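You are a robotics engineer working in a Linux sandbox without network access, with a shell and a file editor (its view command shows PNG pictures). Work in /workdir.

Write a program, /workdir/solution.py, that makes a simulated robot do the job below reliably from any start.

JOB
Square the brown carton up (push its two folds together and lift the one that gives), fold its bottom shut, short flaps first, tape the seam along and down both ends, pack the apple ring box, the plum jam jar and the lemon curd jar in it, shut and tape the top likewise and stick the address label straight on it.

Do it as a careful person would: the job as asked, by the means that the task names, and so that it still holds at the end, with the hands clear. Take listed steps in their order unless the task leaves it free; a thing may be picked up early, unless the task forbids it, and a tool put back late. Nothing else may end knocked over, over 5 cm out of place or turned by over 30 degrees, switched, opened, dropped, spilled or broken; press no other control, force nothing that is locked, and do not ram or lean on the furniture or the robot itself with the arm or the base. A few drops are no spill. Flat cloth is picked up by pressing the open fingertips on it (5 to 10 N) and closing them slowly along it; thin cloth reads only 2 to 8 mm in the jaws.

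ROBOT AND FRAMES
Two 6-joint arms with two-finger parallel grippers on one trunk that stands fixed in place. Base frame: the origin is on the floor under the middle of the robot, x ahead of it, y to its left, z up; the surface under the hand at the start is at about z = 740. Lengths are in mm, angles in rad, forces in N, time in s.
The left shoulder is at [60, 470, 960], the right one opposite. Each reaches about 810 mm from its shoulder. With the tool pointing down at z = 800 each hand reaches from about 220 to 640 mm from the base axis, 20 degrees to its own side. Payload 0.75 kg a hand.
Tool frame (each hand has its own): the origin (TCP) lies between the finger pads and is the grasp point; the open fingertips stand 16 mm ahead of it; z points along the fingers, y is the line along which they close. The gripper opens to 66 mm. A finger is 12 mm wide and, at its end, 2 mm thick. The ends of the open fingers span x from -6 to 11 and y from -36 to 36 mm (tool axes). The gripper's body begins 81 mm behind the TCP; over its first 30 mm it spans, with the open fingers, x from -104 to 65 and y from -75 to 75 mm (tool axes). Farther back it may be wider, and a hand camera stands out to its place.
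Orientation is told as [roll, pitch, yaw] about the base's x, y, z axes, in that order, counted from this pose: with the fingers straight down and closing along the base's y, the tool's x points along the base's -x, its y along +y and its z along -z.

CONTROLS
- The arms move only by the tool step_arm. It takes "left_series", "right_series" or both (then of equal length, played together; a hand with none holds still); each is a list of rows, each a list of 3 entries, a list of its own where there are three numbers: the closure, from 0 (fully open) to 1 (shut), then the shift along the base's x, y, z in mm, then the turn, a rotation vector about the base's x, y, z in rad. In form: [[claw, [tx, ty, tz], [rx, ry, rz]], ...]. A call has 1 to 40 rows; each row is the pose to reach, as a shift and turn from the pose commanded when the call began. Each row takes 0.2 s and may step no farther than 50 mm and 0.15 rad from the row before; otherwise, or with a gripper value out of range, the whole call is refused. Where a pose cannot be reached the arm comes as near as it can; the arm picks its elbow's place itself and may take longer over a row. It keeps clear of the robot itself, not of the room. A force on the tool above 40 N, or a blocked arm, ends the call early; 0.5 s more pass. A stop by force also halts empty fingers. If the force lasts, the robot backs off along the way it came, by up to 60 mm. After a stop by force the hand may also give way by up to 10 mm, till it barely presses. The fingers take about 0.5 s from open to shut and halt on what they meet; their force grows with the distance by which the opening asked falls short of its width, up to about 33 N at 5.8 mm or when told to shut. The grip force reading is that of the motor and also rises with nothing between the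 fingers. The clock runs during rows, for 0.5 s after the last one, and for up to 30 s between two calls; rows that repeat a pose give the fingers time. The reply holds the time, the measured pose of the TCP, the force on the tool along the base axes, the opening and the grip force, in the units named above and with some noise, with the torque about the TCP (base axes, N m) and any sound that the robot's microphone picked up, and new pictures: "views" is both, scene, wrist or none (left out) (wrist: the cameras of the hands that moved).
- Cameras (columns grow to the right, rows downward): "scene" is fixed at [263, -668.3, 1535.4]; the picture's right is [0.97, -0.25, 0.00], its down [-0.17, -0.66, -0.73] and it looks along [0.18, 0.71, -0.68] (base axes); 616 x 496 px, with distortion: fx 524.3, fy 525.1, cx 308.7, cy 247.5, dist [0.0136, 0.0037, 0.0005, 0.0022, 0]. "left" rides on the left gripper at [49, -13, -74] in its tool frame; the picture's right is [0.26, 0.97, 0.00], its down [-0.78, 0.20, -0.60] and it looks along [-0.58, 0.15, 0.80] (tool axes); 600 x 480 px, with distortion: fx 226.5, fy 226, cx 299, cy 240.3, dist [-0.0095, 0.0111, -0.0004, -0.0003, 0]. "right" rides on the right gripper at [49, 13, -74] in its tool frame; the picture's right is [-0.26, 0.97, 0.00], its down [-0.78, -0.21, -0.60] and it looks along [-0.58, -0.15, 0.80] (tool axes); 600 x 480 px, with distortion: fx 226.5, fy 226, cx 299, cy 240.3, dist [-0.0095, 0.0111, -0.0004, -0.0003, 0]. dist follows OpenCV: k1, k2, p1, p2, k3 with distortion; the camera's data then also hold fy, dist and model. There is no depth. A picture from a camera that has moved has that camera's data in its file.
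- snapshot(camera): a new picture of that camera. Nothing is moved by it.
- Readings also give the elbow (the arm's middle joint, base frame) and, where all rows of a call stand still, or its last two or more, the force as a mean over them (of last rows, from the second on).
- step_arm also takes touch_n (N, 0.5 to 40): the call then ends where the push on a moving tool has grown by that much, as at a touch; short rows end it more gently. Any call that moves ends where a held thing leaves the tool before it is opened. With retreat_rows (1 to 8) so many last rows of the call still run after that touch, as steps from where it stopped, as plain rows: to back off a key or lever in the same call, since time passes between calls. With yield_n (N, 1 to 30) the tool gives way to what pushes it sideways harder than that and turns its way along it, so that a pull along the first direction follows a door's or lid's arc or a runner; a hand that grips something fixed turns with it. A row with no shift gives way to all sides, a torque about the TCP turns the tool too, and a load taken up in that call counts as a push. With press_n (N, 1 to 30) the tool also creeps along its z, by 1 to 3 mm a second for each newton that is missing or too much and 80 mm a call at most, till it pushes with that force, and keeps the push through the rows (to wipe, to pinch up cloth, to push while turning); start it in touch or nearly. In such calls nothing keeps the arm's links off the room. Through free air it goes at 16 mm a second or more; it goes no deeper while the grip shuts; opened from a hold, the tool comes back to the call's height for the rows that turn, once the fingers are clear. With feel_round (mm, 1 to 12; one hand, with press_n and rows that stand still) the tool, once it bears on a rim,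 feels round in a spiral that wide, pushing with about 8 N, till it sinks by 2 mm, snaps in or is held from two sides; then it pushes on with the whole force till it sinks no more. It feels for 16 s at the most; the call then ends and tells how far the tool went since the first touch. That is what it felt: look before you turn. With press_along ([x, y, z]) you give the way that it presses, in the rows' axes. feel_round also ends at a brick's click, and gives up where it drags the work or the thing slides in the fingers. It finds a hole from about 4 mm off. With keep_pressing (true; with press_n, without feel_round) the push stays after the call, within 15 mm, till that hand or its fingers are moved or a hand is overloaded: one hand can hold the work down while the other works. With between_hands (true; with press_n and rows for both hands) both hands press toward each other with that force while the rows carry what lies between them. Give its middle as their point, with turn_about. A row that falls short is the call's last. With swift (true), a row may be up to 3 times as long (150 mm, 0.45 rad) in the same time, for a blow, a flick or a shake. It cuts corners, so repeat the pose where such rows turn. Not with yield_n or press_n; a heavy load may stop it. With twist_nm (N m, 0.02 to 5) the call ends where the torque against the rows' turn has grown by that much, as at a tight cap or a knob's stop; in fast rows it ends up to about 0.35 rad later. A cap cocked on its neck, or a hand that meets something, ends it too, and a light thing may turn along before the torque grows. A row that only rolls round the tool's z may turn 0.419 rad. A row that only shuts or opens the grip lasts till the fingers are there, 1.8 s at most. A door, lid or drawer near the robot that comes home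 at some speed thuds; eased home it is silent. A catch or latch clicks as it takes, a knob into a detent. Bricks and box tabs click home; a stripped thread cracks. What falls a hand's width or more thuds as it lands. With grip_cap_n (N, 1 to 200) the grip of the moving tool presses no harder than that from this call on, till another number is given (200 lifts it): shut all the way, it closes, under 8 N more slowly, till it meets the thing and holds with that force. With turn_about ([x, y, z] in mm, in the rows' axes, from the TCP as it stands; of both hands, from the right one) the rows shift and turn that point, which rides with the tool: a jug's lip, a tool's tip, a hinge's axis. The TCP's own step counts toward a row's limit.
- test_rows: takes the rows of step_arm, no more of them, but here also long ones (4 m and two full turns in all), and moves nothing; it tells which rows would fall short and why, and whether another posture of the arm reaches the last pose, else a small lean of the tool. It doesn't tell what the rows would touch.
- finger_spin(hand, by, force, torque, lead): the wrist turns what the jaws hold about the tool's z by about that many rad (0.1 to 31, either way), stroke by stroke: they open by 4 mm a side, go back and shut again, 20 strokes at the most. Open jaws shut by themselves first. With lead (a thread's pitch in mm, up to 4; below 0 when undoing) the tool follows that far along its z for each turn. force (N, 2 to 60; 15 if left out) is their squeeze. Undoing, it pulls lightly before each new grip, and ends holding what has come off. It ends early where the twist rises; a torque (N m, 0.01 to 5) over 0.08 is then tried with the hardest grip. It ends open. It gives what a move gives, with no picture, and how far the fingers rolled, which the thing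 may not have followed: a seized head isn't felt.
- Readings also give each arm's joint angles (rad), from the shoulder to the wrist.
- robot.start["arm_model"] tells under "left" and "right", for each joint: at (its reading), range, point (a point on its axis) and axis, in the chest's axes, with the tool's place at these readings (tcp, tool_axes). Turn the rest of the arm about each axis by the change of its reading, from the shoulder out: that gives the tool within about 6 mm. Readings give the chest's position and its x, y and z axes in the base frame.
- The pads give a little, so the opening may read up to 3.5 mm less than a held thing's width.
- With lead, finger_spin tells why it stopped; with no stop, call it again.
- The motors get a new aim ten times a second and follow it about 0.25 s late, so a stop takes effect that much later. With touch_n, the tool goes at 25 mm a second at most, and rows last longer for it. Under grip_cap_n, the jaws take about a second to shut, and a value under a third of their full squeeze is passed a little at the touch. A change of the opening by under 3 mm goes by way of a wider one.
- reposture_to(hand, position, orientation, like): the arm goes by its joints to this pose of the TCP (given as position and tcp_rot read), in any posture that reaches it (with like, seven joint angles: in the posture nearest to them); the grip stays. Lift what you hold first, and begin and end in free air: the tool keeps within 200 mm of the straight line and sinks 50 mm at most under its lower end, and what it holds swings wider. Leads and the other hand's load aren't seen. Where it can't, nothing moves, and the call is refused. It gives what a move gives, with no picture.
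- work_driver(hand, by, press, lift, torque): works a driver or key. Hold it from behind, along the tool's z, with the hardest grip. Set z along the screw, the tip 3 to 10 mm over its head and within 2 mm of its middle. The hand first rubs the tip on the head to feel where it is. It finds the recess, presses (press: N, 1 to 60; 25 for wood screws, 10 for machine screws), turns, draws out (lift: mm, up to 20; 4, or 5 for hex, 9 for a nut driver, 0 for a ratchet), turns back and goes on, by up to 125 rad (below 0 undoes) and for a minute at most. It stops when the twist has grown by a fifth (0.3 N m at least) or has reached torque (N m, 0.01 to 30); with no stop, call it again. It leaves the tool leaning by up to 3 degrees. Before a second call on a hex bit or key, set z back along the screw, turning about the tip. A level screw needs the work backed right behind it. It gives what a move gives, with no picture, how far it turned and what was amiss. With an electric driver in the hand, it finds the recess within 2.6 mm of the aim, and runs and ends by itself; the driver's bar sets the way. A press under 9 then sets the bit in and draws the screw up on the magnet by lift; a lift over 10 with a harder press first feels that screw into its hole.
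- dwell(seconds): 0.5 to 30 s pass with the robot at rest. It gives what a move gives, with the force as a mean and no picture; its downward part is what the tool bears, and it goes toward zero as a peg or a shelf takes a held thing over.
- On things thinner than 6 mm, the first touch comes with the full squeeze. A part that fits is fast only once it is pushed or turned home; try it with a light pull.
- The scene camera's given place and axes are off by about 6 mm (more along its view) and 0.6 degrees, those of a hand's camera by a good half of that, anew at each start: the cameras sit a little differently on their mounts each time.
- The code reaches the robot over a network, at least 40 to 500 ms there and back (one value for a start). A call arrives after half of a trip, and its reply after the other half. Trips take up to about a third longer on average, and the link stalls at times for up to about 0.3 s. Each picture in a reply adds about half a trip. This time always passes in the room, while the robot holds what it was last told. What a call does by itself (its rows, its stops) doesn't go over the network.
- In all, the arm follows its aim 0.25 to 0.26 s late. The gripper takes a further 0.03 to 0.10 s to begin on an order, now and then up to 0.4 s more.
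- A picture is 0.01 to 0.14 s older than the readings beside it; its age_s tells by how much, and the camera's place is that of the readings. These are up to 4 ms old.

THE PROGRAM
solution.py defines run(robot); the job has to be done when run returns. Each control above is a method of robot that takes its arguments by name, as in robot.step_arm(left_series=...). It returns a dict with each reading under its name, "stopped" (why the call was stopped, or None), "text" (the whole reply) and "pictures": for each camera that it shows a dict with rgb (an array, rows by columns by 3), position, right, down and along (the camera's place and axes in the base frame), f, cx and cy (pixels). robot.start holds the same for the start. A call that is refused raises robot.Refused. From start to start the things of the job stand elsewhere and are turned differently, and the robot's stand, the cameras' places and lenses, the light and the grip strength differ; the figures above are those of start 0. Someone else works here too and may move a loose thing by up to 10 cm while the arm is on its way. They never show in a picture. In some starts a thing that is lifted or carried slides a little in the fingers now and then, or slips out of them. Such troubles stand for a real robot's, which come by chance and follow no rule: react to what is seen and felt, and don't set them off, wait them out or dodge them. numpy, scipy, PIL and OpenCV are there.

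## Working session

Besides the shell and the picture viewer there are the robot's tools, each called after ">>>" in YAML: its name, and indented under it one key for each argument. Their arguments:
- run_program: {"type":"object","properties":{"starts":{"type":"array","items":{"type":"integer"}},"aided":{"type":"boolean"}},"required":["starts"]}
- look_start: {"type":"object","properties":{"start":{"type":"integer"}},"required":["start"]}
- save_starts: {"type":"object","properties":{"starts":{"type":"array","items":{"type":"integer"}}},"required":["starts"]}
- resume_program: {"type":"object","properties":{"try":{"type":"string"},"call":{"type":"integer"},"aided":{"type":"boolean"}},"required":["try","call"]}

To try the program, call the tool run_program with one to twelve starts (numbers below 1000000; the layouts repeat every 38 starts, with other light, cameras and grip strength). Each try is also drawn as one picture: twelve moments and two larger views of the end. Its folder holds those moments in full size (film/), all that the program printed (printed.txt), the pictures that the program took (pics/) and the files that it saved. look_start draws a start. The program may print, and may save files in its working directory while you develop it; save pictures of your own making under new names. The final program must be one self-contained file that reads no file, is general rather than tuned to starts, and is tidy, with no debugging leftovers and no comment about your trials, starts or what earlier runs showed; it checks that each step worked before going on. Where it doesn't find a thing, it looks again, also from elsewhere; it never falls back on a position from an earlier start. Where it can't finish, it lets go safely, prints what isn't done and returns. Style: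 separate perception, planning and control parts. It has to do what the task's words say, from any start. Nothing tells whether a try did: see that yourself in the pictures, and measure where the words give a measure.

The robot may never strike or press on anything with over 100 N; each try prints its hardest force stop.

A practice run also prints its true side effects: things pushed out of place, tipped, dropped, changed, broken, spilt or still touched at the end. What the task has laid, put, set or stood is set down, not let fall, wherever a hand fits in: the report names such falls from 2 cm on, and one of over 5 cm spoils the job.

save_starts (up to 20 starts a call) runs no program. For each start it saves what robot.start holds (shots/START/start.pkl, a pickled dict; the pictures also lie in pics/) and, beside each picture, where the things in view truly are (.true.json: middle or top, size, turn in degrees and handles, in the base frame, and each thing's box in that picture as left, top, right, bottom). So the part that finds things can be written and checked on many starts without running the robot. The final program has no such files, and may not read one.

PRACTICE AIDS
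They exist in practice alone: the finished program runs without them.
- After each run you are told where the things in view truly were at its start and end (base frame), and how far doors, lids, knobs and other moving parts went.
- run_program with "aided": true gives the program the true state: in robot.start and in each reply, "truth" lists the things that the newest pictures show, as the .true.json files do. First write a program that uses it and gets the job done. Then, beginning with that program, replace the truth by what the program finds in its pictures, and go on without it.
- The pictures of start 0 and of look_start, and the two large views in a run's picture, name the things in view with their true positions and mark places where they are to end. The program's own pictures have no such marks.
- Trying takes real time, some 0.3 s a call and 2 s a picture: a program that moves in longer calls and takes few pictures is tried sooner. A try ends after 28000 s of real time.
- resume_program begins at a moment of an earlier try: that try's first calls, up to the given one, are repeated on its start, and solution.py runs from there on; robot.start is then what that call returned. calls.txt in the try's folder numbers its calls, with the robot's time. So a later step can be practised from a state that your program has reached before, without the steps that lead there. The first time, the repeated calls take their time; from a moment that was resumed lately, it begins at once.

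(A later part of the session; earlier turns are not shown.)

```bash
        if mat is None:
            mat = rough_mat(self.pictures(self.left, self.right))
        require(mat is not None, "the mat is not in view")
        self.scene = Scene(mat)
        unknown = [slab(0, 1000, -1200, 600, 830), slab(mat[0] + 200, 1000, mat[1] - 300, mat[1] + 300, 1005)]
        self.rest(self.right)
        views = []
        for count in (6, 4):
            for arm in self.left, self.right:
                views += self.tour(arm, level(mat, MAT), count, unknown)
                views += self.tour(arm, level(mat - Y * 340 * arm.chain.sign, 780), 1, unknown)
                self.rest(arm)
            views += self.pictures(self.left, self.right)
            errors, self.scene.mat, marks = calibrate(views, mat)
            good = [view.name for view, found in zip(views, marks) if found > 60]
            if min(good.count(hand) for hand in HANDS) >= 5:
                break
        else:
            raise Trouble("the cameras could not be calibrated")
        self.body.calibrate(errors)
        for name in (FLAT_CARTON, GUN, LABEL, *GOODS):
            self.search(name, views)

    def search(self, name, views):
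        """Find a thing anywhere on its part of the table, looking from more sides if need be."""
        side = {FLAT_CARTON: 0, GUN: -1}.get(name, 1)
        middle = self.scene.mat + Y * 330 * side
        place = find(views, name, middle, 230 if side > 0 else 160, self.scene.mat)
        if place is None:
            arm = self.left if side > 0 else self.right
            self.rest(self.body.other(arm))
            views = list(self.tour(arm, level(middle, 780), 3))
            self.rest(arm)
            place = find(views + self.pictures(), name, middle, 300, self.scene.mat)
        require(place is not None, f"the {name} is not to be seen")
        self.scene.places[name] = place

    def look_again(self, name, *arms):
        """Find a thing anew from where the hands are; tells how far it is from where it was."""
        before, views = self.scene.places[name], self.pictures(*arms)
        place = find(views, name, level(before, 0), 25, self.scene.mat)
        if place is None:
            self.search(name, views)
            return np.inf
        self.scene.places[name] = place
        turned = wrapped(place[2] - before[2], 180) if len(KINDS[name].yaws) > 1 else 0
        return norm(np.r_[place[:2] - before[:2], turned])

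    def look_at_carton(self, *arms, free=()):
        """Find the opened carton anew; free hands may be moved for that.  Tells how far it went."""
        before, views = self.scene.carton, self.pictures(*arms)
        for span, arm in [(24, None), (120, None)] + [(120, arm) for arm in free]:
            if arm:
                views = list(self.tour(arm, before.middle, 2))
                self.rest(arm)
                views += self.pictures()
            carton, found = find_carton(views, before, span)
            if found.share > 0.4 and found.count > 40:
                self.scene.carton = carton
                return norm(np.subtract(carton[:3], before[:3]))
        raise Trouble("the carton is not to be seen as it should be")

    # ---- moving the goods ---------------------------------------------------

    def headings(self, arm, name, place):
        return grasp_headings(self.scene, self.space(arm, closure=0), name, place)

    def pick(self, arm, name, toward):
        """Take one of the goods up; False if it has to be tried anew."""
        place = self.scene.places[name]
        self.travel(arm, moved(grasp(name, place, toward), Z * 70), flipped=False, closure=0, margin=20)
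        if self.look_again(name, arm) > 12:
            return False
        if name == APPLES:
            toward += wrapped(self.scene.places[name][2] - toward, 180)
        place = self.scene.places[name]
        pose = grasp(name, place, toward)
        arm.go(moved(pose, Z * 30), step=14)
        arm.settle(1)
        arm.go(pose, step=6)
        arm.grip(1)
        thing = solid(name, place)
        along = [-32, 0, 32] if name == APPLES else [0]
        balls = [[*(thing.centre + thing.R[:, 0] * s - pose.p) @ pose.R, 44] for s in along]
        arm.carry(0.15, (thing.centre - pose.p) @ pose.R, balls, ZERO)
        arm.shift(Z * 30, step=8)
        if not 40 < arm.gap < 56:
            arm.let_go()
            arm.grip(0)
            arm.shift(Z * 40)
            self.look_again(name, arm)
            return False
        del self.scene.places[name]
        return True

    def carry(self, arm, pose, height):
        """Carry what is held to a pose, in straight lines by way of a height if that can be done."""
        space = self.space(arm)
        for extra, drawn_in in itertools.product((0, 50), (0, 40, 80)):
            way = [Pose(level(p + unit(FLAT * (arm.chain.shoulder - p)) * drawn_in, height + extra), R)
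                   for p, R in (arm.aim, pose)]
            if space.bend_for([arm.aim] + way + [pose], -30, [False]) is False and space.bend_for(way, 8, [False]) is False:
                return arm.go(*way, pose, step=20)
        return self.travel(arm, pose, flipped=False, margin=15)

    def move_aside(self, name, cost, then=None):
        """Move one of the goods to the cheapest free place, which another hand is then to reach."""
        for attempt in range(5):
            start = self.scene.places[name]
            places = sorted(free_places(self.scene, name), key=cost)
            plans = ((arm, place, self.headings(arm, name, place)) for arm in (self.left, self.right)
                     if arm is not then and self.headings(arm, name, start) for place in places
                     if then is None or self.headings(then, name, place))
            arm, place, headings = next((plan for plan in plans if plan[2]), (None,) * 3)
            require(arm, f"no free place for the {name}")
            self.rest(self.body.other(arm))
            if not self.pick(arm, name, self.headings(arm, name, start)[0]):
                continue
            on_mat = (np.abs(place - self.scene.mat)[:2] < MAT_HALF).all()
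            pose = moved(grasp(name, place, headings[0]), Z * 2 * on_mat)
            self.carry(arm, moved(pose, Z * 25), 895)
            arm.settle(1.5, 1)
            arm.let_go()
            arm.go(pose, step=5)
            arm.grip(0)
            arm.shift(Z * 70, step=12)
            self.scene.places[name] = place
            self.look_again(name, arm)
            return self.rest(arm)
        raise Trouble(f"the {name} could not be picked up")

    def pack(self, name, end, side):
        """Set one of the goods down in the carton, toward an end and a side."""
        arm = self.right
        self.centre_carton(30)
        for attempt in range(6):
            if not self.headings(arm, name, self.scene.places[name]):
                self.move_aside(name, lambda place: norm(place[:2] - (330, 40)), arm)
            self.rest(self.left)
            headings = self.headings(arm, name, self.scene.places[name])
            if headings and self.pick(arm, name, headings[0]):
                break
        else:
            raise Trouble(f"the {name} could not be picked up")

        def over(inward, height):
            return in_carton(self.scene.carton, name, end, side, inward, height)

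        self.carry(arm, over(20, 190), 1000)
        if self.look_at_carton(self.left, arm) > 1:
            arm.go(over(20, 190))
        arm.settle(1.5, 1)
        arm.go(over(12, 60), step=14)
        arm.go(over(0, 15), step=8)
        arm.let_go()
        arm.go(over(0, -2), step=4)
        arm.grip(0, hold=2, least=4)
        arm.go(over(4, 30), step=6)
        arm.go(over(19, 150), step=15)
        arm.shift(Z * 30)

    # ---- squaring -----------------------------------------------------------

    def make_room(self):
        """Move the goods that are in the way, and slide the flat carton to where both hands reach it."""
        scene = self.scene

        def set_aside(name):
            start = scene.places[name]
            self.move_aside(name, lambda place: 0.3 * norm((place - start)[:2]) + place[0] * 0.2
                            + abs(footprint(solid(name, place))[:, 1].min() - 70))

        for name in GOODS:
            if in_the_way(scene, name, scene.places[name]):
                set_aside(name)
        spaces = {arm.hand: self.space(arm, closure=0.4) for arm in (self.left, self.right)}
        for attempt in range(6):
            if can_square(scene, spaces, scene.places[FLAT_CARTON]):
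                return
            place = squaring_place(scene, spaces)
            if place is None:
                set_aside(min(GOODS, key=lambda name: footprint(solid(name, scene.places[name]))[:, 1].min()))
            else:
                self.slide_flat_carton(place)
        raise Trouble("the flat carton is out of reach")

    def slide_flat_carton(self, goal):
        def on_top(place, height):
            return tip(level(place, 754 + height), lean(heading(place[2] + 180), 12))

        arm, start = self.right, self.scene.places[FLAT_CARTON]
        self.rest(self.left)
        self.travel(arm, on_top(start, 60), flipped=False, closure=0)
        if self.look_again(FLAT_CARTON, self.left, arm) > 12:
            return
        start = self.scene.places[FLAT_CARTON]
        arm.go(on_top(start, 8), step=15)
        arm.go(on_top(start, 0), push=-Z * 7, least=4)
        pull = unit(level(goal - start, 0)) * 2.5
        for share in (0.3, 0.6, 0.85, 1):
            arm.go(on_top(start + (goal - start) * share, 0), push=pull - Z * 7, step=6, least=3, learn=FLAT)
        arm.go(Pose(arm.pose.p - arm.trim, arm.aim.R), push=ZERO, least=3)
        arm.shift(Z * 120)
        self.scene.places[FLAT_CARTON] = goal
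        self.rest(arm)
        self.look_again(FLAT_CARTON, self.left, arm)

    def square_up(self):
        """Open the flat carton past square, so that it springs back to it, and leave it on a short wall."""
        body, scene, left, right = self.body, self.scene, self.left, self.right

        def squeeze(crease, u, opened, rocked, force, *tilts):
            *poses, line = squeezing(crease, u, opened, rocked, tilts)
            body.go({LEFT: poses[:1], RIGHT: poses[1:]}, {LEFT: line * force, RIGHT: -line * force}, step=10)

        for height, force in (0, 16), (1.5, 17), (-1.5, 18), (3, 19), (0, 20), (-3, 20):
            self.make_room()
            for arm, pose in zip((left, right), at_folds(scene.places[FLAT_CARTON], 16, 70)):
                self.travel(arm, pose, flipped=False, closure=0.4, margin=15)
            if self.look_again(FLAT_CARTON, left, right) > 8:
                continue
            place = scene.places[FLAT_CARTON]
            u = heading(place[2])
            crease = level(place, MAT) + u * 25
            self.lift_fold(place, 6.8 + height, force)
            squeeze(crease, u, 35, 3, 11, 15, 40)
            if norm(left.tip - right.tip) < 366:
                break
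            body.go({LEFT: [at_folds(place, 3, 0)[0]], RIGHT: [at_folds(place, 2, 9)[1]]}, step=8)
            body.go({hand: [pose] for hand, pose in zip(HANDS, at_folds(place, 14, 10))},
                    {LEFT: ZERO, RIGHT: ZERO}, least=3)
            body.go({hand: [pose] for hand, pose in zip(HANDS, at_folds(place, 16, 70))})
        else:
            raise Trouble("the fold does not give")
        del scene.places[FLAT_CARTON]
        for stage in (50, 10, 9, 18, 35), (70, 27, 7, 23, 35), (100, 43, 6, 42, 38), (135, 58, 8, 58, 46):
            squeeze(crease, u, *stage)
        require(norm(left.tip - right.tip) < 185, "the carton slipped from between the hands")
        nearest = min(footprint(solid(name, scene.places[name]))[:, 1].min() for name in GOODS)
        goal = vec(scene.spot[0], min(scene.spot[1] + 80, nearest - 62), MAT)
        for at, along in (crease + Z * 20, u), (goal + Z * 20, -Y), (goal, -Y):
            squeeze(at, along, 135, 58, 8, 58, 46)
        for stage in (125, 68, 3, 60, 52), (110, 75, 2, 60, 55), (100, 78, 0, 60, 55):
            squeeze(goal, -Y, *stage)
        right.shift(-Y * 35, step=10)
        body.go({LEFT: [moved(left.aim, vec(0, 35, 15))], RIGHT: [moved(right.aim, vec(0, -10, 60))]}, step=10)
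        body.go({LEFT: [moved(left.aim, vec(-20, 60, 50))], RIGHT: [moved(right.aim, vec(-20, -50, 90))]})
        scene.carton = Carton(goal[0] + 5, goal[1] - 110, 0, 8, 0, "open", "open")

    def lift_fold(self, place, height, force):
        """Push the folds together, the right fingertips in the crack of theirs, and lift that one."""
        body, left, right = self.body, self.left, self.right
        u = heading(place[2])
        body.go({hand: [pose] for hand, pose in zip(HANDS, at_folds(place, 13, 20))}, step=15, learn=FLAT)
        body.go({LEFT: [at_folds(place, 6, -4)[0]], RIGHT: [at_folds(place, 8, height)[1]]}, step=6)
        right.settle(0.6)
        body.go({LEFT: [at_folds(place, 3, -4)[0]], RIGHT: [at_folds(place, 2, height)[1]]},
                {LEFT: u * 6, RIGHT: -u * 8}, least=4)
        for angle, share in (4, 0.75), (8, 1):
            line = u * cos(angle) + Z * sin(angle)
            fold = level(place, MAT + height) - u * 185 + line * 372
            body.go({LEFT: [left.aim], RIGHT: [tip(fold, right.aim.R)]},
                    {LEFT: u * force * share * 0.7, RIGHT: -line * force * share}, step=8)

    # ---- moving the opened carton -------------------------------------------

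    def reach_for_walls(self, poses_for, flipped, closure):
        """Bring both hands near the long walls, to poses that follow the carton as it is seen."""
        for attempt in range(4):
            for hand, pose in poses_for(self.scene.carton).items():
                self.travel(self.body.arms[hand], pose, flipped=flipped, closure=closure, margin=20)
            if self.look_at_carton(self.left, self.right) < 10:
                return
        raise Trouble("the carton does not stay in its place")

    def clamp(self, poses, n, force, **options):
        self.body.go({hand: [step[hand] for step in poses] for hand in HANDS},
                     {LEFT: -n * force, RIGHT: n * force}, **options)

    def trim_together(self, mask):
        """Trim away what both hands miss in the mean, which leaves their squeeze as it is."""
        miss = (self.left.miss() + self.right.miss()) / 2
        for arm in self.left, self.right:
            arm.trim = np.clip(arm.trim + mask * miss, -25, 25)

    def roll(self):
        """Clamp the carton by its long walls and roll it a quarter turn away from the robot."""
        rolls = self.scene.carton.rolls
        ahead, above, first, last_tilt = ((-20, 37, -90, 65), (-5, 15, -80, 50), (-18, 50, -90, 42))[rolls]

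        def hold(carton):
            return carton.middle + carton.e * ahead + Z * above

        def wall(carton):
            return 82 + (0 if rolls % 2 else 100 * abs(sin(carton.skew)))

        if rolls == 1:
            self.centre_carton(45)
        else:
            self.look_at_carton(self.left, self.right, free=(self.right, self.left))
        self.reach_for_walls(lambda c: clamping(hold(c) + Z * 30, c.yaw, first, wall(c) + 36, 65), True, 0.2)
        carton = self.scene.carton
        after = carton._replace(x=self.scene.spot[0], y=self.scene.spot[1], yaw=0, skew=0, rolls=rolls + 1)
        start = hold(carton) - carton.n * above * sin(carton.skew) * (rolls % 2 == 0) * 0
        end = after.middle + X * above - Z * ahead
        self.clamp([clamping(start, carton.yaw, first, wall(carton) + 18, 65)], carton.n, 0, step=15)
        self.trim_together(EVERY_WAY)
        self.clamp([clamping(start, carton.yaw, first, 82, 65)], carton.n, 0, step=8)
        self.clamp([clamping(start, carton.yaw, first, 82, 65)], carton.n, 7, least=4)
        require(150 < norm(self.left.tip - self.right.tip) < 190, "the carton is not between the hands")

        def rolled(share, height):
            return clamping(level(start + (end - start) * share, height), carton.yaw * (1 - share),
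                            first + 90 * share, 82, 65 + (last_tilt - 65) * share)

        top = 935 if rolls == 0 else 942
        self.clamp([rolled(i / 9, top + min(0, end[2] + 40 - top) * max(0, i - 5) / 4) for i in range(10)],
                   Y, 7, step=12)
        for height in range(32, -17, -8):
            self.trim_together(FLAT * (height > 10))
            self.clamp([rolled(1, end[2] + height)], Y, 7, step=6)
            borne = -(self.left.miss()[2] + self.right.miss()[2]) / 2
            if height == 32:
                unborne = borne
            elif borne - unborne > 4:
                break
        self.clamp([rolled(1, end[2] + height)], Y, 0, least=3)
        self.scene.carton = after
        self.leave_walls()

    def leave_walls(self):
        for shift, step in (vec(0, 28, 0), 8), (vec(-10, 45, 70), 25):
            self.body.go({LEFT: [moved(self.left.aim, shift)], RIGHT: [moved(self.right.aim, shift * (1, -1, 1))]},
                         step=step)

    def centre_carton(self, tolerance, shift=ZERO):
        """Find the standing carton and, if it is too far off, slide it to the work spot between both hands."""
        def hold(carton):
            return carton.middle + Z * (-25 if carton.rolls == 1 else 25)

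        goal = self.scene.spot + shift
        for attempt in range(3):
            self.look_at_carton(self.left, self.right, free=(self.right, self.left))
            carton = self.scene.carton
            if norm((carton.middle - goal) * FLAT) < tolerance and abs(carton.yaw) < tolerance / 3:
                return
            self.reach_for_walls(lambda c: clamping(hold(c) + Z * 30, c.yaw, 0, 125, 42), False, 0)
            carton = self.scene.carton
            self.clamp([clamping(hold(carton), carton.yaw, 0, 100, 42)], carton.n, 0, step=15)
            self.clamp([clamping(hold(carton), carton.yaw, 0, 82, 42)], carton.n, 6, step=5)
            for share in (0.5, 0.9, 1, 1):
                at = hold(carton) + (goal - carton.middle) * FLAT * share
                self.clamp([clamping(at, carton.yaw * (1 - share), 0, 82, 42)], Y, 6, step=8)
                self.trim_together(EVERY_WAY * 0.7)
            self.clamp([clamping(at, 0, 0, 82, 42)], Y, 0, least=3)
            self.scene.carton = carton._replace(x=goal[0], y=goal[1], yaw=0)
            self.leave_walls()
        raise Trouble("the carton could not be moved to where the hands reach it")

    # ---- folding ------------------------------------------------------------

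    def set_flaps(self, state):
        self.scene.carton = self.scene.carton._replace(**{"bottom" if self.scene.carton.rolls == 1 else "top": state})

    def fold_shut(self):
        """Fold the upper flaps in, short ones first; the left hand ends holding both long ones."""
        self.centre_carton(28)
        self.fold_short_flaps()
        self.fold_left_flap()
        self.fold_right_flap()
        self.hand_over()

    def fold_short_flaps(self):
        body, left, right = self.body, self.left, self.right

        def near(angle):
            c = self.scene.carton
            crease = c.rim - c.e * c.LONG - c.n * 20 - Z * 4
            return tip(behind_flap(crease, c.e, 55, angle), lean(heading(c.yaw - 15), 56) @ turn(Z, -30))

        def far(angle):
            c = self.scene.carton
            R = turn(c.e, 10) @ lean(-c.n, 0)
            point = behind_flap(c.rim + c.e * c.LONG - c.n * 4 - Z * 4, -c.e, 71, angle)
            return tip(point - c.e * 33 - R[:, 0] * FINGERTIP[0], R)

        for attempt in range(4):
            self.travel(left, moved(near(0), vec(-35, 0, 5)), flipped=False, closure=1)
            self.travel(right, moved(far(0), vec(15, 0, 40)), flipped=False, closure=0)
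            if self.look_at_carton(left, right) < 10:
                break
            self.rest(right)
            self.centre_carton(28)
        carton = self.scene.carton
        e = carton.e
        body.go({LEFT: [moved(near(0), -e * 10)], RIGHT: [moved(far(0), e * 12)]}, step=8, learn=EVERY_WAY)
        for a, b in (0, 0), (12, 10), (28, 22), (44, 34), (60, 46):
            body.go({LEFT: [near(a)], RIGHT: [far(b)]}, {LEFT: e * 3 * (a > 0), RIGHT: -e * 3 * (a > 0)},
                    step=8, learn=EVERY_WAY)
        for a, b in (74, 54), (84, 60):
            body.go({LEFT: [near(a)], RIGHT: [far(b)]}, {LEFT: -Z * 4, RIGHT: -Z * 2 - e}, step=8, learn=EVERY_WAY)
        for angle in 75, 88, 95:
            right.go(far(angle), push=-Z * 5, step=8, learn=EVERY_WAY)
        body.go({LEFT: [moved(left.aim, Z * 35 - e * 30)], RIGHT: [right.aim]}, {LEFT: ZERO, RIGHT: -Z * 8}, step=8)
        self.set_flaps(None)
        require(right.tip[2] < carton.rim[2] + 3, "the short flaps are not down")
        left.shift(Z * 40 - e * 70)

    def fold_left_flap(self):
        """Push the left flap over with one finger, which then stays on it, and draw the right hand out."""
        body, left, right = self.body, self.left, self.right

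        def over(angle, radius, inward):
            c = self.scene.carton
            R = lean(-c.n, 48) @ turn(Z, -90)
            point = behind_flap(c.rim + c.n * (82 - inward) - c.e * 8, -c.n, radius, angle)
            return tip(point - R[:, 1] * np.sign(R[2, 1]) * 34 - R[:, 0] * FINGERTIP[0], R)

        n = self.scene.carton.n
        right.shift(-n * 16, step=8)
        self.travel(left, moved(over(0, 68, 0), n * 30 + Z * 20), flipped=False, closure=0, margin=15)
        self.look_at_carton(left, right)
        for stage in (0, 68, 0), (15, 66, 4), (32, 64, 10), (48, 62, 16), (62, 58, 20):
            left.go(over(*stage), push=-n * 2 - Z * 4, step=8, learn=EVERY_WAY)
        body.go({LEFT: [over(*stage) for stage in ((68, 55, 21), (74, 51, 22), (80, 47, 23), (86, 44, 24))],
                 RIGHT: [moved(right.aim, Z * up - n * back) for up, back in ((20, 15), (45, 19), (72, 22), (100, 25))]},
                {LEFT: -Z * 8, RIGHT: ZERO}, step=7)
        left.trim = left.trim * FLAT
        left.go(over(90, 44, 24), push=-Z * 16, least=3)
        require(left.miss()[2] > -10, "the left flap is not down")

    def fold_right_flap(self):
        right = self.right

        def over(angle, inward):
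            c = self.scene.carton
            return tip(behind_flap(c.rim - c.n * (106 - inward), c.n, 66, angle), lean(c.n, 35))

        n = self.scene.carton.n
        self.travel(right, moved(over(0, 0), -n * 31 + Z * 4), flipped=False, closure=0.4)
        self.look_at_carton(self.left, right)
        for stage in (0, 0), (15, 3), (30, 5), (45, 5), (60, 5):
            right.go(over(*stage), push=n * 3 - Z * 2, step=8, learn=EVERY_WAY, most=15)
        for angle in 75, 88:
            right.go(over(angle, 5), push=-Z * 6, step=8, learn=EVERY_WAY, most=15)
        require(right.tip[2] < self.scene.carton.rim[2] + 15, "the right flap is not down")
        self.set_flaps("shut")

    def hand_over(self):
        """Put the left fingertips on both long flaps, near the robot, and free the right hand."""
        left, right = self.left, self.right
        self.look_at_carton(left, right)
        carton = self.scene.carton
        n, R = carton.n, lean(heading(carton.yaw - 50), 53)
        point = carton.rim - carton.e * 52 - n * 4 + Z * 8
        left.trim = ZERO
        left.go(moved(left.aim, Z * 75 + n * 25), push=ZERO, step=12)
        left.go(tip(point + n * 45 + Z * 85, R))
        for aside, up in (28, 56), (12, 28), (0, 5):
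            left.go(tip(point + n * aside + Z * up, R), push=-Z * 3, step=8, learn=EVERY_WAY)
        left.trim = left.trim * FLAT
        left.go(tip(point - Z * 4, R), push=-Z * 22, least=3)
        right.go(moved(right.aim, Z * 80 - n * 40), push=ZERO, step=12)
        require(left.tip[2] < carton.rim[2] + 16, "the long flaps are not down")

    # ---- taping -------------------------------------------------------------

    def tape(self):
        self.take_gun()
        self.run_tape()
        self.left.go(moved(self.left.aim, vec(0, 60, 70)), push=ZERO)
        self.put_gun_back()
        self.rest(self.left)
        self.rest(self.right)
        self.look_at_carton(self.left, self.right)

    def take_gun(self):
        arm = self.right
        for attempt in range(5):
            pose = compose(lying_gun(self.scene.places[GUN]), GUN_GRIP)
            self.travel(arm, moved(pose, Z * 80), flipped=False, closure=0.3, margin=20)
            if self.look_again(GUN, arm) > 12:
                continue
            pose = compose(lying_gun(self.scene.places[GUN]), GUN_GRIP)
            arm.go(moved(pose, Z * 30), step=12, learn=EVERY_WAY)
            arm.go(pose, step=8)
            arm.settle(1)
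            arm.grip(1)
            self.hold_gun(inverse(GUN_GRIP))
            arm.shift(Z * 25, step=6)
            if 15 < arm.gap < 30 and self.look_at_gun():
                return arm.shift(Z * 130, step=15)
            self.put_gun_back()
        raise Trouble("the tape gun could not be picked up")

    def hold_gun(self, in_hand):
        balls = np.array([(34, 10, 0, 58), (*ROLLER, 30), (100, -35, 0, 30), (-130, -16, 0, 22), (-90, -16, 0, 22)])
        balls[:, :3] = in_hand.p + balls[:, :3] @ in_hand.R.T
        self.in_hand = in_hand
        self.right.carry(0.3, in_hand.p + in_hand.R @ vec(30, -5, 0), balls, in_hand.p + in_hand.R @ ROLLER)

    def look_at_gun(self):
        """Measure how the gun sits in the hand; False if it is not to be seen there."""
        in_hand = find_in_hand(self.body.snapshot(RIGHT), GUN_LINES, self.in_hand)
        if in_hand is not None:
            self.hold_gun(in_hand)
        return in_hand is not None

    def put_gun_back(self):
        arm = self.right
        gun = lying_gun(self.scene.places[GUN])
        if norm(compose(arm.pose, self.in_hand).p - gun.p) > 50:
            self.travel(arm, compose(moved(gun, Z * 100), inverse(self.in_hand)), GUN, flipped=False)
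            arm.go(compose(moved(gun, Z * 30), inverse(self.in_hand)), step=15)
        self.look_at_gun()
        pose = compose(gun, inverse(self.in_hand))
        arm.go(moved(pose, Z * 20), learn=EVERY_WAY)
        arm.let_go()
        arm.go(pose, step=5)
        arm.grip(0.3)
        self.in_hand = None
        arm.shift(Z * 90, step=15)
        require(self.look_again(GUN, arm) < 30, "the tape gun is not back in its place")

    def run_tape(self):
        """Lay tape up the far wall, along the seam and down the near wall, and cut it there."""
        arm, left = self.right, self.left

        def roller_at(along, up, slant):
            carton = self.scene.carton
            R = gun_axes(carton, slant)
            return compose(Pose(carton.rim + carton.e * along + Z * (2 + up) - R @ ROLLER, R), inverse(self.in_hand))

        def roll_to(along, up, slant, facing=None, force=0, drag=0, least=1, hold=1):
            """Move the roller, pressing on a face whose normal is that far from the upright."""
            carton = self.scene.carton
            normal = ZERO if facing is None else carton.e * sin(facing) + Z * cos(facing)
            load = normal * force - np.cross(normal, carton.n) * drag
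            across = gun_axes(carton, slant) @ unit(vec(36, 180, 0))
            give = 0.55 * load + 2.9 * across * (across @ load)
            arm.go(moved(roller_at(along, up, slant), -give), push=-load, step=5, least=least, hold=hold)
            miss = arm.miss()
            miss = miss - normal * (normal @ miss) if facing in (None, 0, 90, -90) else carton.n * (carton.n @ miss)
            arm.trim = np.clip(arm.trim + 0.7 * miss, -15, 15)

        self.travel(arm, roller_at(145, 30, -14), GUN, flipped=False, margin=20)
        require(self.look_at_gun(), "the tape gun is not in the hand")
        self.look_at_carton(left, arm)
        arm.go(roller_at(135, -45, -12), step=10, learn=EVERY_WAY)
        roll_to(126, -45, -12)
        roll_to(120.5, -45, -12, 90, 6, least=4, hold=3)
        for stage in ((120.5, -25, -12, 90, 6), (120.5, -2, -12, 90, 6), (119, 9, -13, 55, 6), (112, 13, -14, 20, 8),
                      (100, 12, -15, 0, 12), (65, 12, -20, 0, 12), (25, 12, -24, 0, 12)):
            roll_to(*stage, drag=2, least=3)
        carton = self.scene.carton
        aside = tip(carton.rim + carton.n * 62 - carton.e * 10 + Z * 2, lean(-carton.n, 50))
        left.go(moved(left.aim, Z * 30), push=ZERO, least=2)
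        left.trim = ZERO
        left.go(moved(aside, Z * 35), closure=1, step=15, learn=FLAT)
        left.go(aside, push=-Z * 22, step=8)
        for stage in (-25, 12, -32, 0, 12), (-70, 12, -42, 0, 11), (-104, 12, -52, 0, 9), (-114, 11, -55, 0, 4):
            roll_to(*stage, drag=2, least=3)
        roll_to(-128, 4, -57, least=3)
        roll_to(-130, -14, -58, least=3)
        for stage in (-120.5, -14, -58), (-120.5, -30, -58), (-120.5, -46, -58):
            roll_to(*stage, -90, 6, 2, least=4)
        for stage in (-120.5, -46, -50), (-120.5, -46, -44), (-121.5, -46, -38):
            roll_to(*stage, -90, 6)
        roll_to(-145, -46, -42)
        arm.go(roller_at(-150, 50, -46), step=10)

    # ---- labelling ----------------------------------------------------------

    def label_way(self, pitch, aside):
        """Poses that take the label off its feeder."""
        place = self.scene.places[LABEL]
        u = heading(place[2])
        grip = label_grip(level(place, 815) - u * 40, u, pitch, aside)
        return [moved(grip, -u * back + Z * up) for back, up in
                ((50, 15), (28, 0), (0, 0), (15, 3), (40, 8), (80, 18), (105, 70))]

    def stick_label(self):
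        body, scene, left, right = self.body, self.scene, self.left, self.right
        self.centre_carton(22, Y * 15)
        self.rest(right)
        for attempt in range(4):
            space = self.space(left, LABEL, closure=0.6)
            plans = [(pitch, aside) for aside in (-20, -30, -10, -40, 0) for pitch in (12, 17, 22)]
            plan = next((plan for plan in plans if space.bend_for(self.label_way(*plan), 6, [True])), None)
            require(plan, "the label is out of reach")
            self.travel(left, self.label_way(*plan)[0], flipped=True, closure=0.6, margin=15)
            if self.look_again(LABEL, right) < 8:
                break
        _, near, grip, *pulls = self.label_way(*plan)
        left.go(near, step=8)
        left.settle()
        left.go(grip, step=6)
        left.settle()
        left.grip(1)
        left.go(*pulls, step=6)

        def over(along, up):
            c = scene.carton
            return label_grip(c.rim + c.n * 41 + c.e * along + Z * (2 + up), c.e, 17, plan[1])

        self.travel(left, over(-28, 75), flipped=True)
        self.look_at_carton(right)
        left.go(over(-28, 70))
        left.settle(1)
        for stage in (-29, 50), (-34, 35), (-38, 20), (-40, 11):
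            left.go(over(*stage), step=5, learn=EVERY_WAY)
        carton = scene.carton

        def dab(along, aside=0):
            pose = tip(carton.rim + carton.n * (41 + aside) + carton.e * along + Z * 2, lean(carton.n, 20))
            right.go(moved(pose, Z * 14), step=12, learn=FLAT)
            right.go(pose, push=-Z * 8, step=4, least=3)
            right.go(moved(pose, Z * 14), push=ZERO, least=2)

        self.travel(right, tip(carton.rim + carton.n * 41 + carton.e * 42 + Z * 40, lean(carton.n, 20)), closure=1)
        dab(42)
        dab(10)
        left.grip(0.85, hold=3)
        left.shift(-carton.e * 8 + Z, -carton.e * 25 + Z * 5, step=4)
        left.shift(-carton.e * 5 + Z * 60 + carton.n * 50)
        self.rest(left)
        for along, aside in (-20, 0), (-48, 24), (-48, -24), (48, -24), (48, 24):
            dab(along, aside)
        right.shift(Z * 60)
        self.rest(right)

    def give_up(self):
        """Put down what is held and draw both hands back, as far as that can be done."""
        def lift(arm):
            arm.go(moved(arm.pose, Z * 60), push=ZERO, step=10)

        moves = [lambda: lift(self.right), lambda: lift(self.left), lambda: self.in_hand and self.put_gun_back(),
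                 lambda: self.rest(self.right), lambda: self.rest(self.left)]
        for move in moves if self.scene else ():
            try:
                move()
            except (Trouble, self.body.robot.Refused):
                continue


def run(robot):
    job = Job(robot)
    steps = job.steps()
    for i, (_, step) in enumerate(steps):
        try:
            step()
        except (Trouble, robot.Refused) as trouble:
            print(f"Stopped: {trouble}. Not done: {', '.join(what for what, _ in steps[i:])}.")
            return job.give_up()
    print("The carton is packed, taped and labelled.")
E
python3 - <<'E'
s=open('/workdir/src/5_control.py').read()
s=s.replace('''    def other(self, arm):''','''    def calibrate(self, errors):
        self.scene_errors = errors["scene"]
        for hand, arm in self.arms.items():
            arm.calibrate(errors[hand])

    def other(self, arm):''')
s=s.replace('''    def views(self):
        return [self.view_of(name, picture) for name, picture in self.reply["pictures"].items()]

''','')
open('/workdir/src/5_control.py','w').write(s)
E
cat > dev/sim.py <<'E'
"""offline kinematic dry run of the whole job over layouts: python3 dev/sim.py [layouts] ; V=1 verbose"""
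import sys,os,traceback; sys.path.insert(0,'/workdir/tmp')
import sol as S, pickle, numpy as np, time
from sol import *
np.set_printoptions(precision=0,suppress=True,linewidth=200)
W=pickle.load(open('/workdir/data/layouts.pkl','rb')); VERB=int(os.environ.get('V',0))
class Robot:
    class Refused(Exception): pass
    def reposture_to(s,**k): s.jumps+=1; raise s.Refused()
def where():
    return '/'.join('%s:%d'%(f.name,f.lineno) for f in traceback.extract_stack() if f.filename.endswith('sol.py') and f.lineno>JOB0)[-60:]
JOB0=[i for i,l in enumerate(open('/workdir/tmp/sol.py')) if l.startswith('class Job')][0]
def dry(n,jit=0):
    T,m=W[n]; r=Robot(); r.jumps=0; r.start=pickle.load(open(f'/workdir/shots/{n}/start.pkl','rb')); j=Job(r); b=j.body; clock=[0,0]; low={}; notes=[]; rng=np.random.default_rng(jit)
    def send(rows):
        k=len(next(iter(rows.values()))); clock[0]+=.2*k+.8; Q={h:np.array([x.goal for x in rows[h]]) if h in rows else np.tile(a.goal,(k,1)) for h,a in b.arms.items()}
        B={h:a.chain.balls(Q[h],a.shape(rows[h][-1].closure if h in rows else None)) for h,a in b.arms.items()}
        d=(np.linalg.norm(B[LEFT][0][:,:,None]-B[RIGHT][0][:,None],axis=3)-B[LEFT][1][:,None]-B[RIGHT][1]).min(); D={'arms':d}
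        for h in rows:
            a=b.arms[h]; P,rad=B[h]; keep=np.r_[np.ones(10,bool),a.shape()[:,2]<-20] ; keep[28:]=False
            D[h[0]+'-plat']=Space(a.chain,a.shape(),[]).clearance(Q[h]).min()-8
            if j.scene:
                D[h[0]+'-leaf']=(distances(P,j.scene.furniture[2])-rad).min()
                D[h[0]+'-table']=(distances(P,j.scene.furniture[0])-rad)[:,keep].min()
                for nm,pl in j.scene.places.items():
                    if nm!=FLAT_CARTON and not(nm==GUN and (j.in_hand or 'gun' in where())) and not(nm in GOODS and 'pick' in where()) and not (nm==LABEL and 'label' in where()): D[h[0]+'-'+nm[:5]]=(distances(P,solid(nm,pl))-rad).min()
                c=j.scene.carton
                if c and 'fold' not in where() and 'pack' not in where(): D[h[0]+'-cart']=(distances(P,c.solid)-rad)[:,keep].min()
            if 'travel' not in where(): D[h[0]+'-room']=min(min(a.chain.room(q),abs(q[4])-.17) for q in Q[h])*100-1
            a.command,a.closure,a.goal,a.way,a.push=rows[h][-1]; a.q=a.goal; a.gap=66*(1-a.closure)
            if a.closure==1 and ('pick' in where() or len(a.held)): a.gap=48 if j.in_hand is None else 22
        if VERB>1: print(where(),{k:round(v) for k,v in D.items() if v<20},*[np.degrees(Q[h][-1]) for h in rows])
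        for k,v in D.items():
            if v<3 and v<low.get(k,(99,))[0]: low[k]=(v,where().split('/')[-1])
    b.send=send
    def req(c,t):
        if 'no free' in t or 'reach' in t: REQ(c,t)
    S.require=req
    def survey():
        j.scene=sc=Scene(level(T.get('mat',m),0))
        for nm in GOODS+(LABEL,): sc.places[nm]=vec(*T[nm]['centre'][:2],wrapped(T[nm]['yaw']+90*(nm==LABEL),180))
        g=T.get('blue tape gun',dict(centre=[m[0]+35,m[1]-330],yaw=10)); sc.places[GUN]=vec(*g['centre'][:2],g['yaw'])
        c=T.get('brown carton',dict(centre=[m[0]-10,m[1]+70],yaw=-100)); sc.places[FLAT_CARTON]=vec(*(vec(*c['centre'])+heading(c['yaw'])*80)[:2],c['yaw'])
        j.rest(j.right); j.rest(j.left)
    j.survey=survey
    def look(*a,**k): clock[1]+=2; return 0
    def lookc(*a,**k):
        clock[1]+=3; c=j.scene.carton
        if jit and 'centre' in where() and 'reach' not in where() and norm((c.middle-j.scene.spot)*FLAT)<1: d=rng.uniform(-1,1,3)*(16,16,5); j.scene.carton=c._replace(x=c.x+d[0],y=c.y+d[1],yaw=c.yaw+d[2])
        return 0
    j.look_again=look; j.look_at_carton=lookc; j.look_at_gun=lambda:True
    for nm in('move_aside','slide_flat_carton'):
        def wrap(f,nm=nm):
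            def g(*a):
                p=dict(j.scene.places); f(*a); k=a[0] if nm=='move_aside' else FLAT_CARTON; notes.append('%s%s>%s'%(k[:4],p[k],j.scene.places[k]))
            return g
        setattr(j,nm,wrap(getattr(j,nm)))
    t0=time.time(); res='ok'
    for what,step in j.steps():
        if VERB: print('==',what,int(clock[0]))
        try: step()
        except Trouble as e: res='FAIL %s: %s @%s'%(what,e,'/'.join('%s:%d'%(f.name,f.lineno) for f in traceback.extract_tb(e.__traceback__) if f.lineno>JOB0)); break
    print(n,res,'t=%d pics=%d jumps=%d cpu=%d'%(*clock,r.jumps,time.time()-t0),' '.join('%s:%d@%s'%(k,*v) for k,v in low.items()),*(notes if os.environ.get('N') else ()),flush=True)
REQ=S.require
for n in list(map(int,sys.argv[1:])) or range(38): dry(n,int(os.environ.get('J',0)))
E
dev/build.sh dev; N=1 V=1 python3 dev/sim.py 0 2>&1 | tail -20
```

```text
== find the things 0
== make room for the carton 11
== square the carton up 40
== stand the carton bottom up 94
== fold the bottom shut 135
== tape the bottom 229
== lay the carton down 353
== stand the carton upright 403
== pack the plum jam jar 441
== pack the apple ring box 487
0 FAIL pack the apple ring box: no free place for the apple ring box @<lambda>:1346/pack:1521/move_aside:1498 t=487 pics=60 jumps=8 cpu=12 r-cart:-26@clamp:1660 l-cart:-4@clamp:1660 flat[466. -94. -89.]>[460. -90. -98.]
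```

```bash
cd /workdir; ls; wc -l src/*.py dev/*.py; cat dev/build.sh
```

```text
__pycache__
data
dev
pics
runs
shots
solution.py
src
start0
tmp
   214 src/0_geometry.py
   252 src/1_view.py
   277 src/2_things.py
    86 src/3_route.py
   210 src/4_plan.py
   273 src/5_control.py
   726 src/6_job.py
    24 dev/base0.py
    90 dev/cal.py
    28 dev/cal2.py
    24 dev/cal3.py
    14 dev/cal4.py
    14 dev/e1.py
    15 dev/e10.py
    15 dev/e11.py
    19 dev/e2.py
    10 dev/e3.py
    16 dev/e4.py
    30 dev/e5.py
    22 dev/e6.py
    14 dev/e7.py
    31 dev/e8.py
    19 dev/e9.py
    26 dev/fake.py
    12 dev/gun.py
    13 dev/gv.py
    33 dev/hook.py
     6 dev/je.py
   249 dev/job.py
    50 dev/kin.py
   182 dev/lib.py
    39 dev/plan.py
    65 dev/sim.py
    30 dev/sq_ok.py
    13 dev/sv.py
    23 dev/vis.py
    16 dev/x1.py
    17 dev/x2.py
  3197 total
#!/bin/bash
# build.sh            -> final solution.py
# build.sh dev [exp]  -> with harness (and an experiment that overrides run)
cd /workdir; cat src/[0-9]*.py > tmp/sol.py
if [ "$1" = dev ]; then cat tmp/sol.py dev/hook.py ${2:+dev/$2.py} > solution.py; cat tmp/sol.py dev/hook.py > tmp/sold.py; else cp tmp/sol.py solution.py; fi
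python3 -m py_compile solution.py
```

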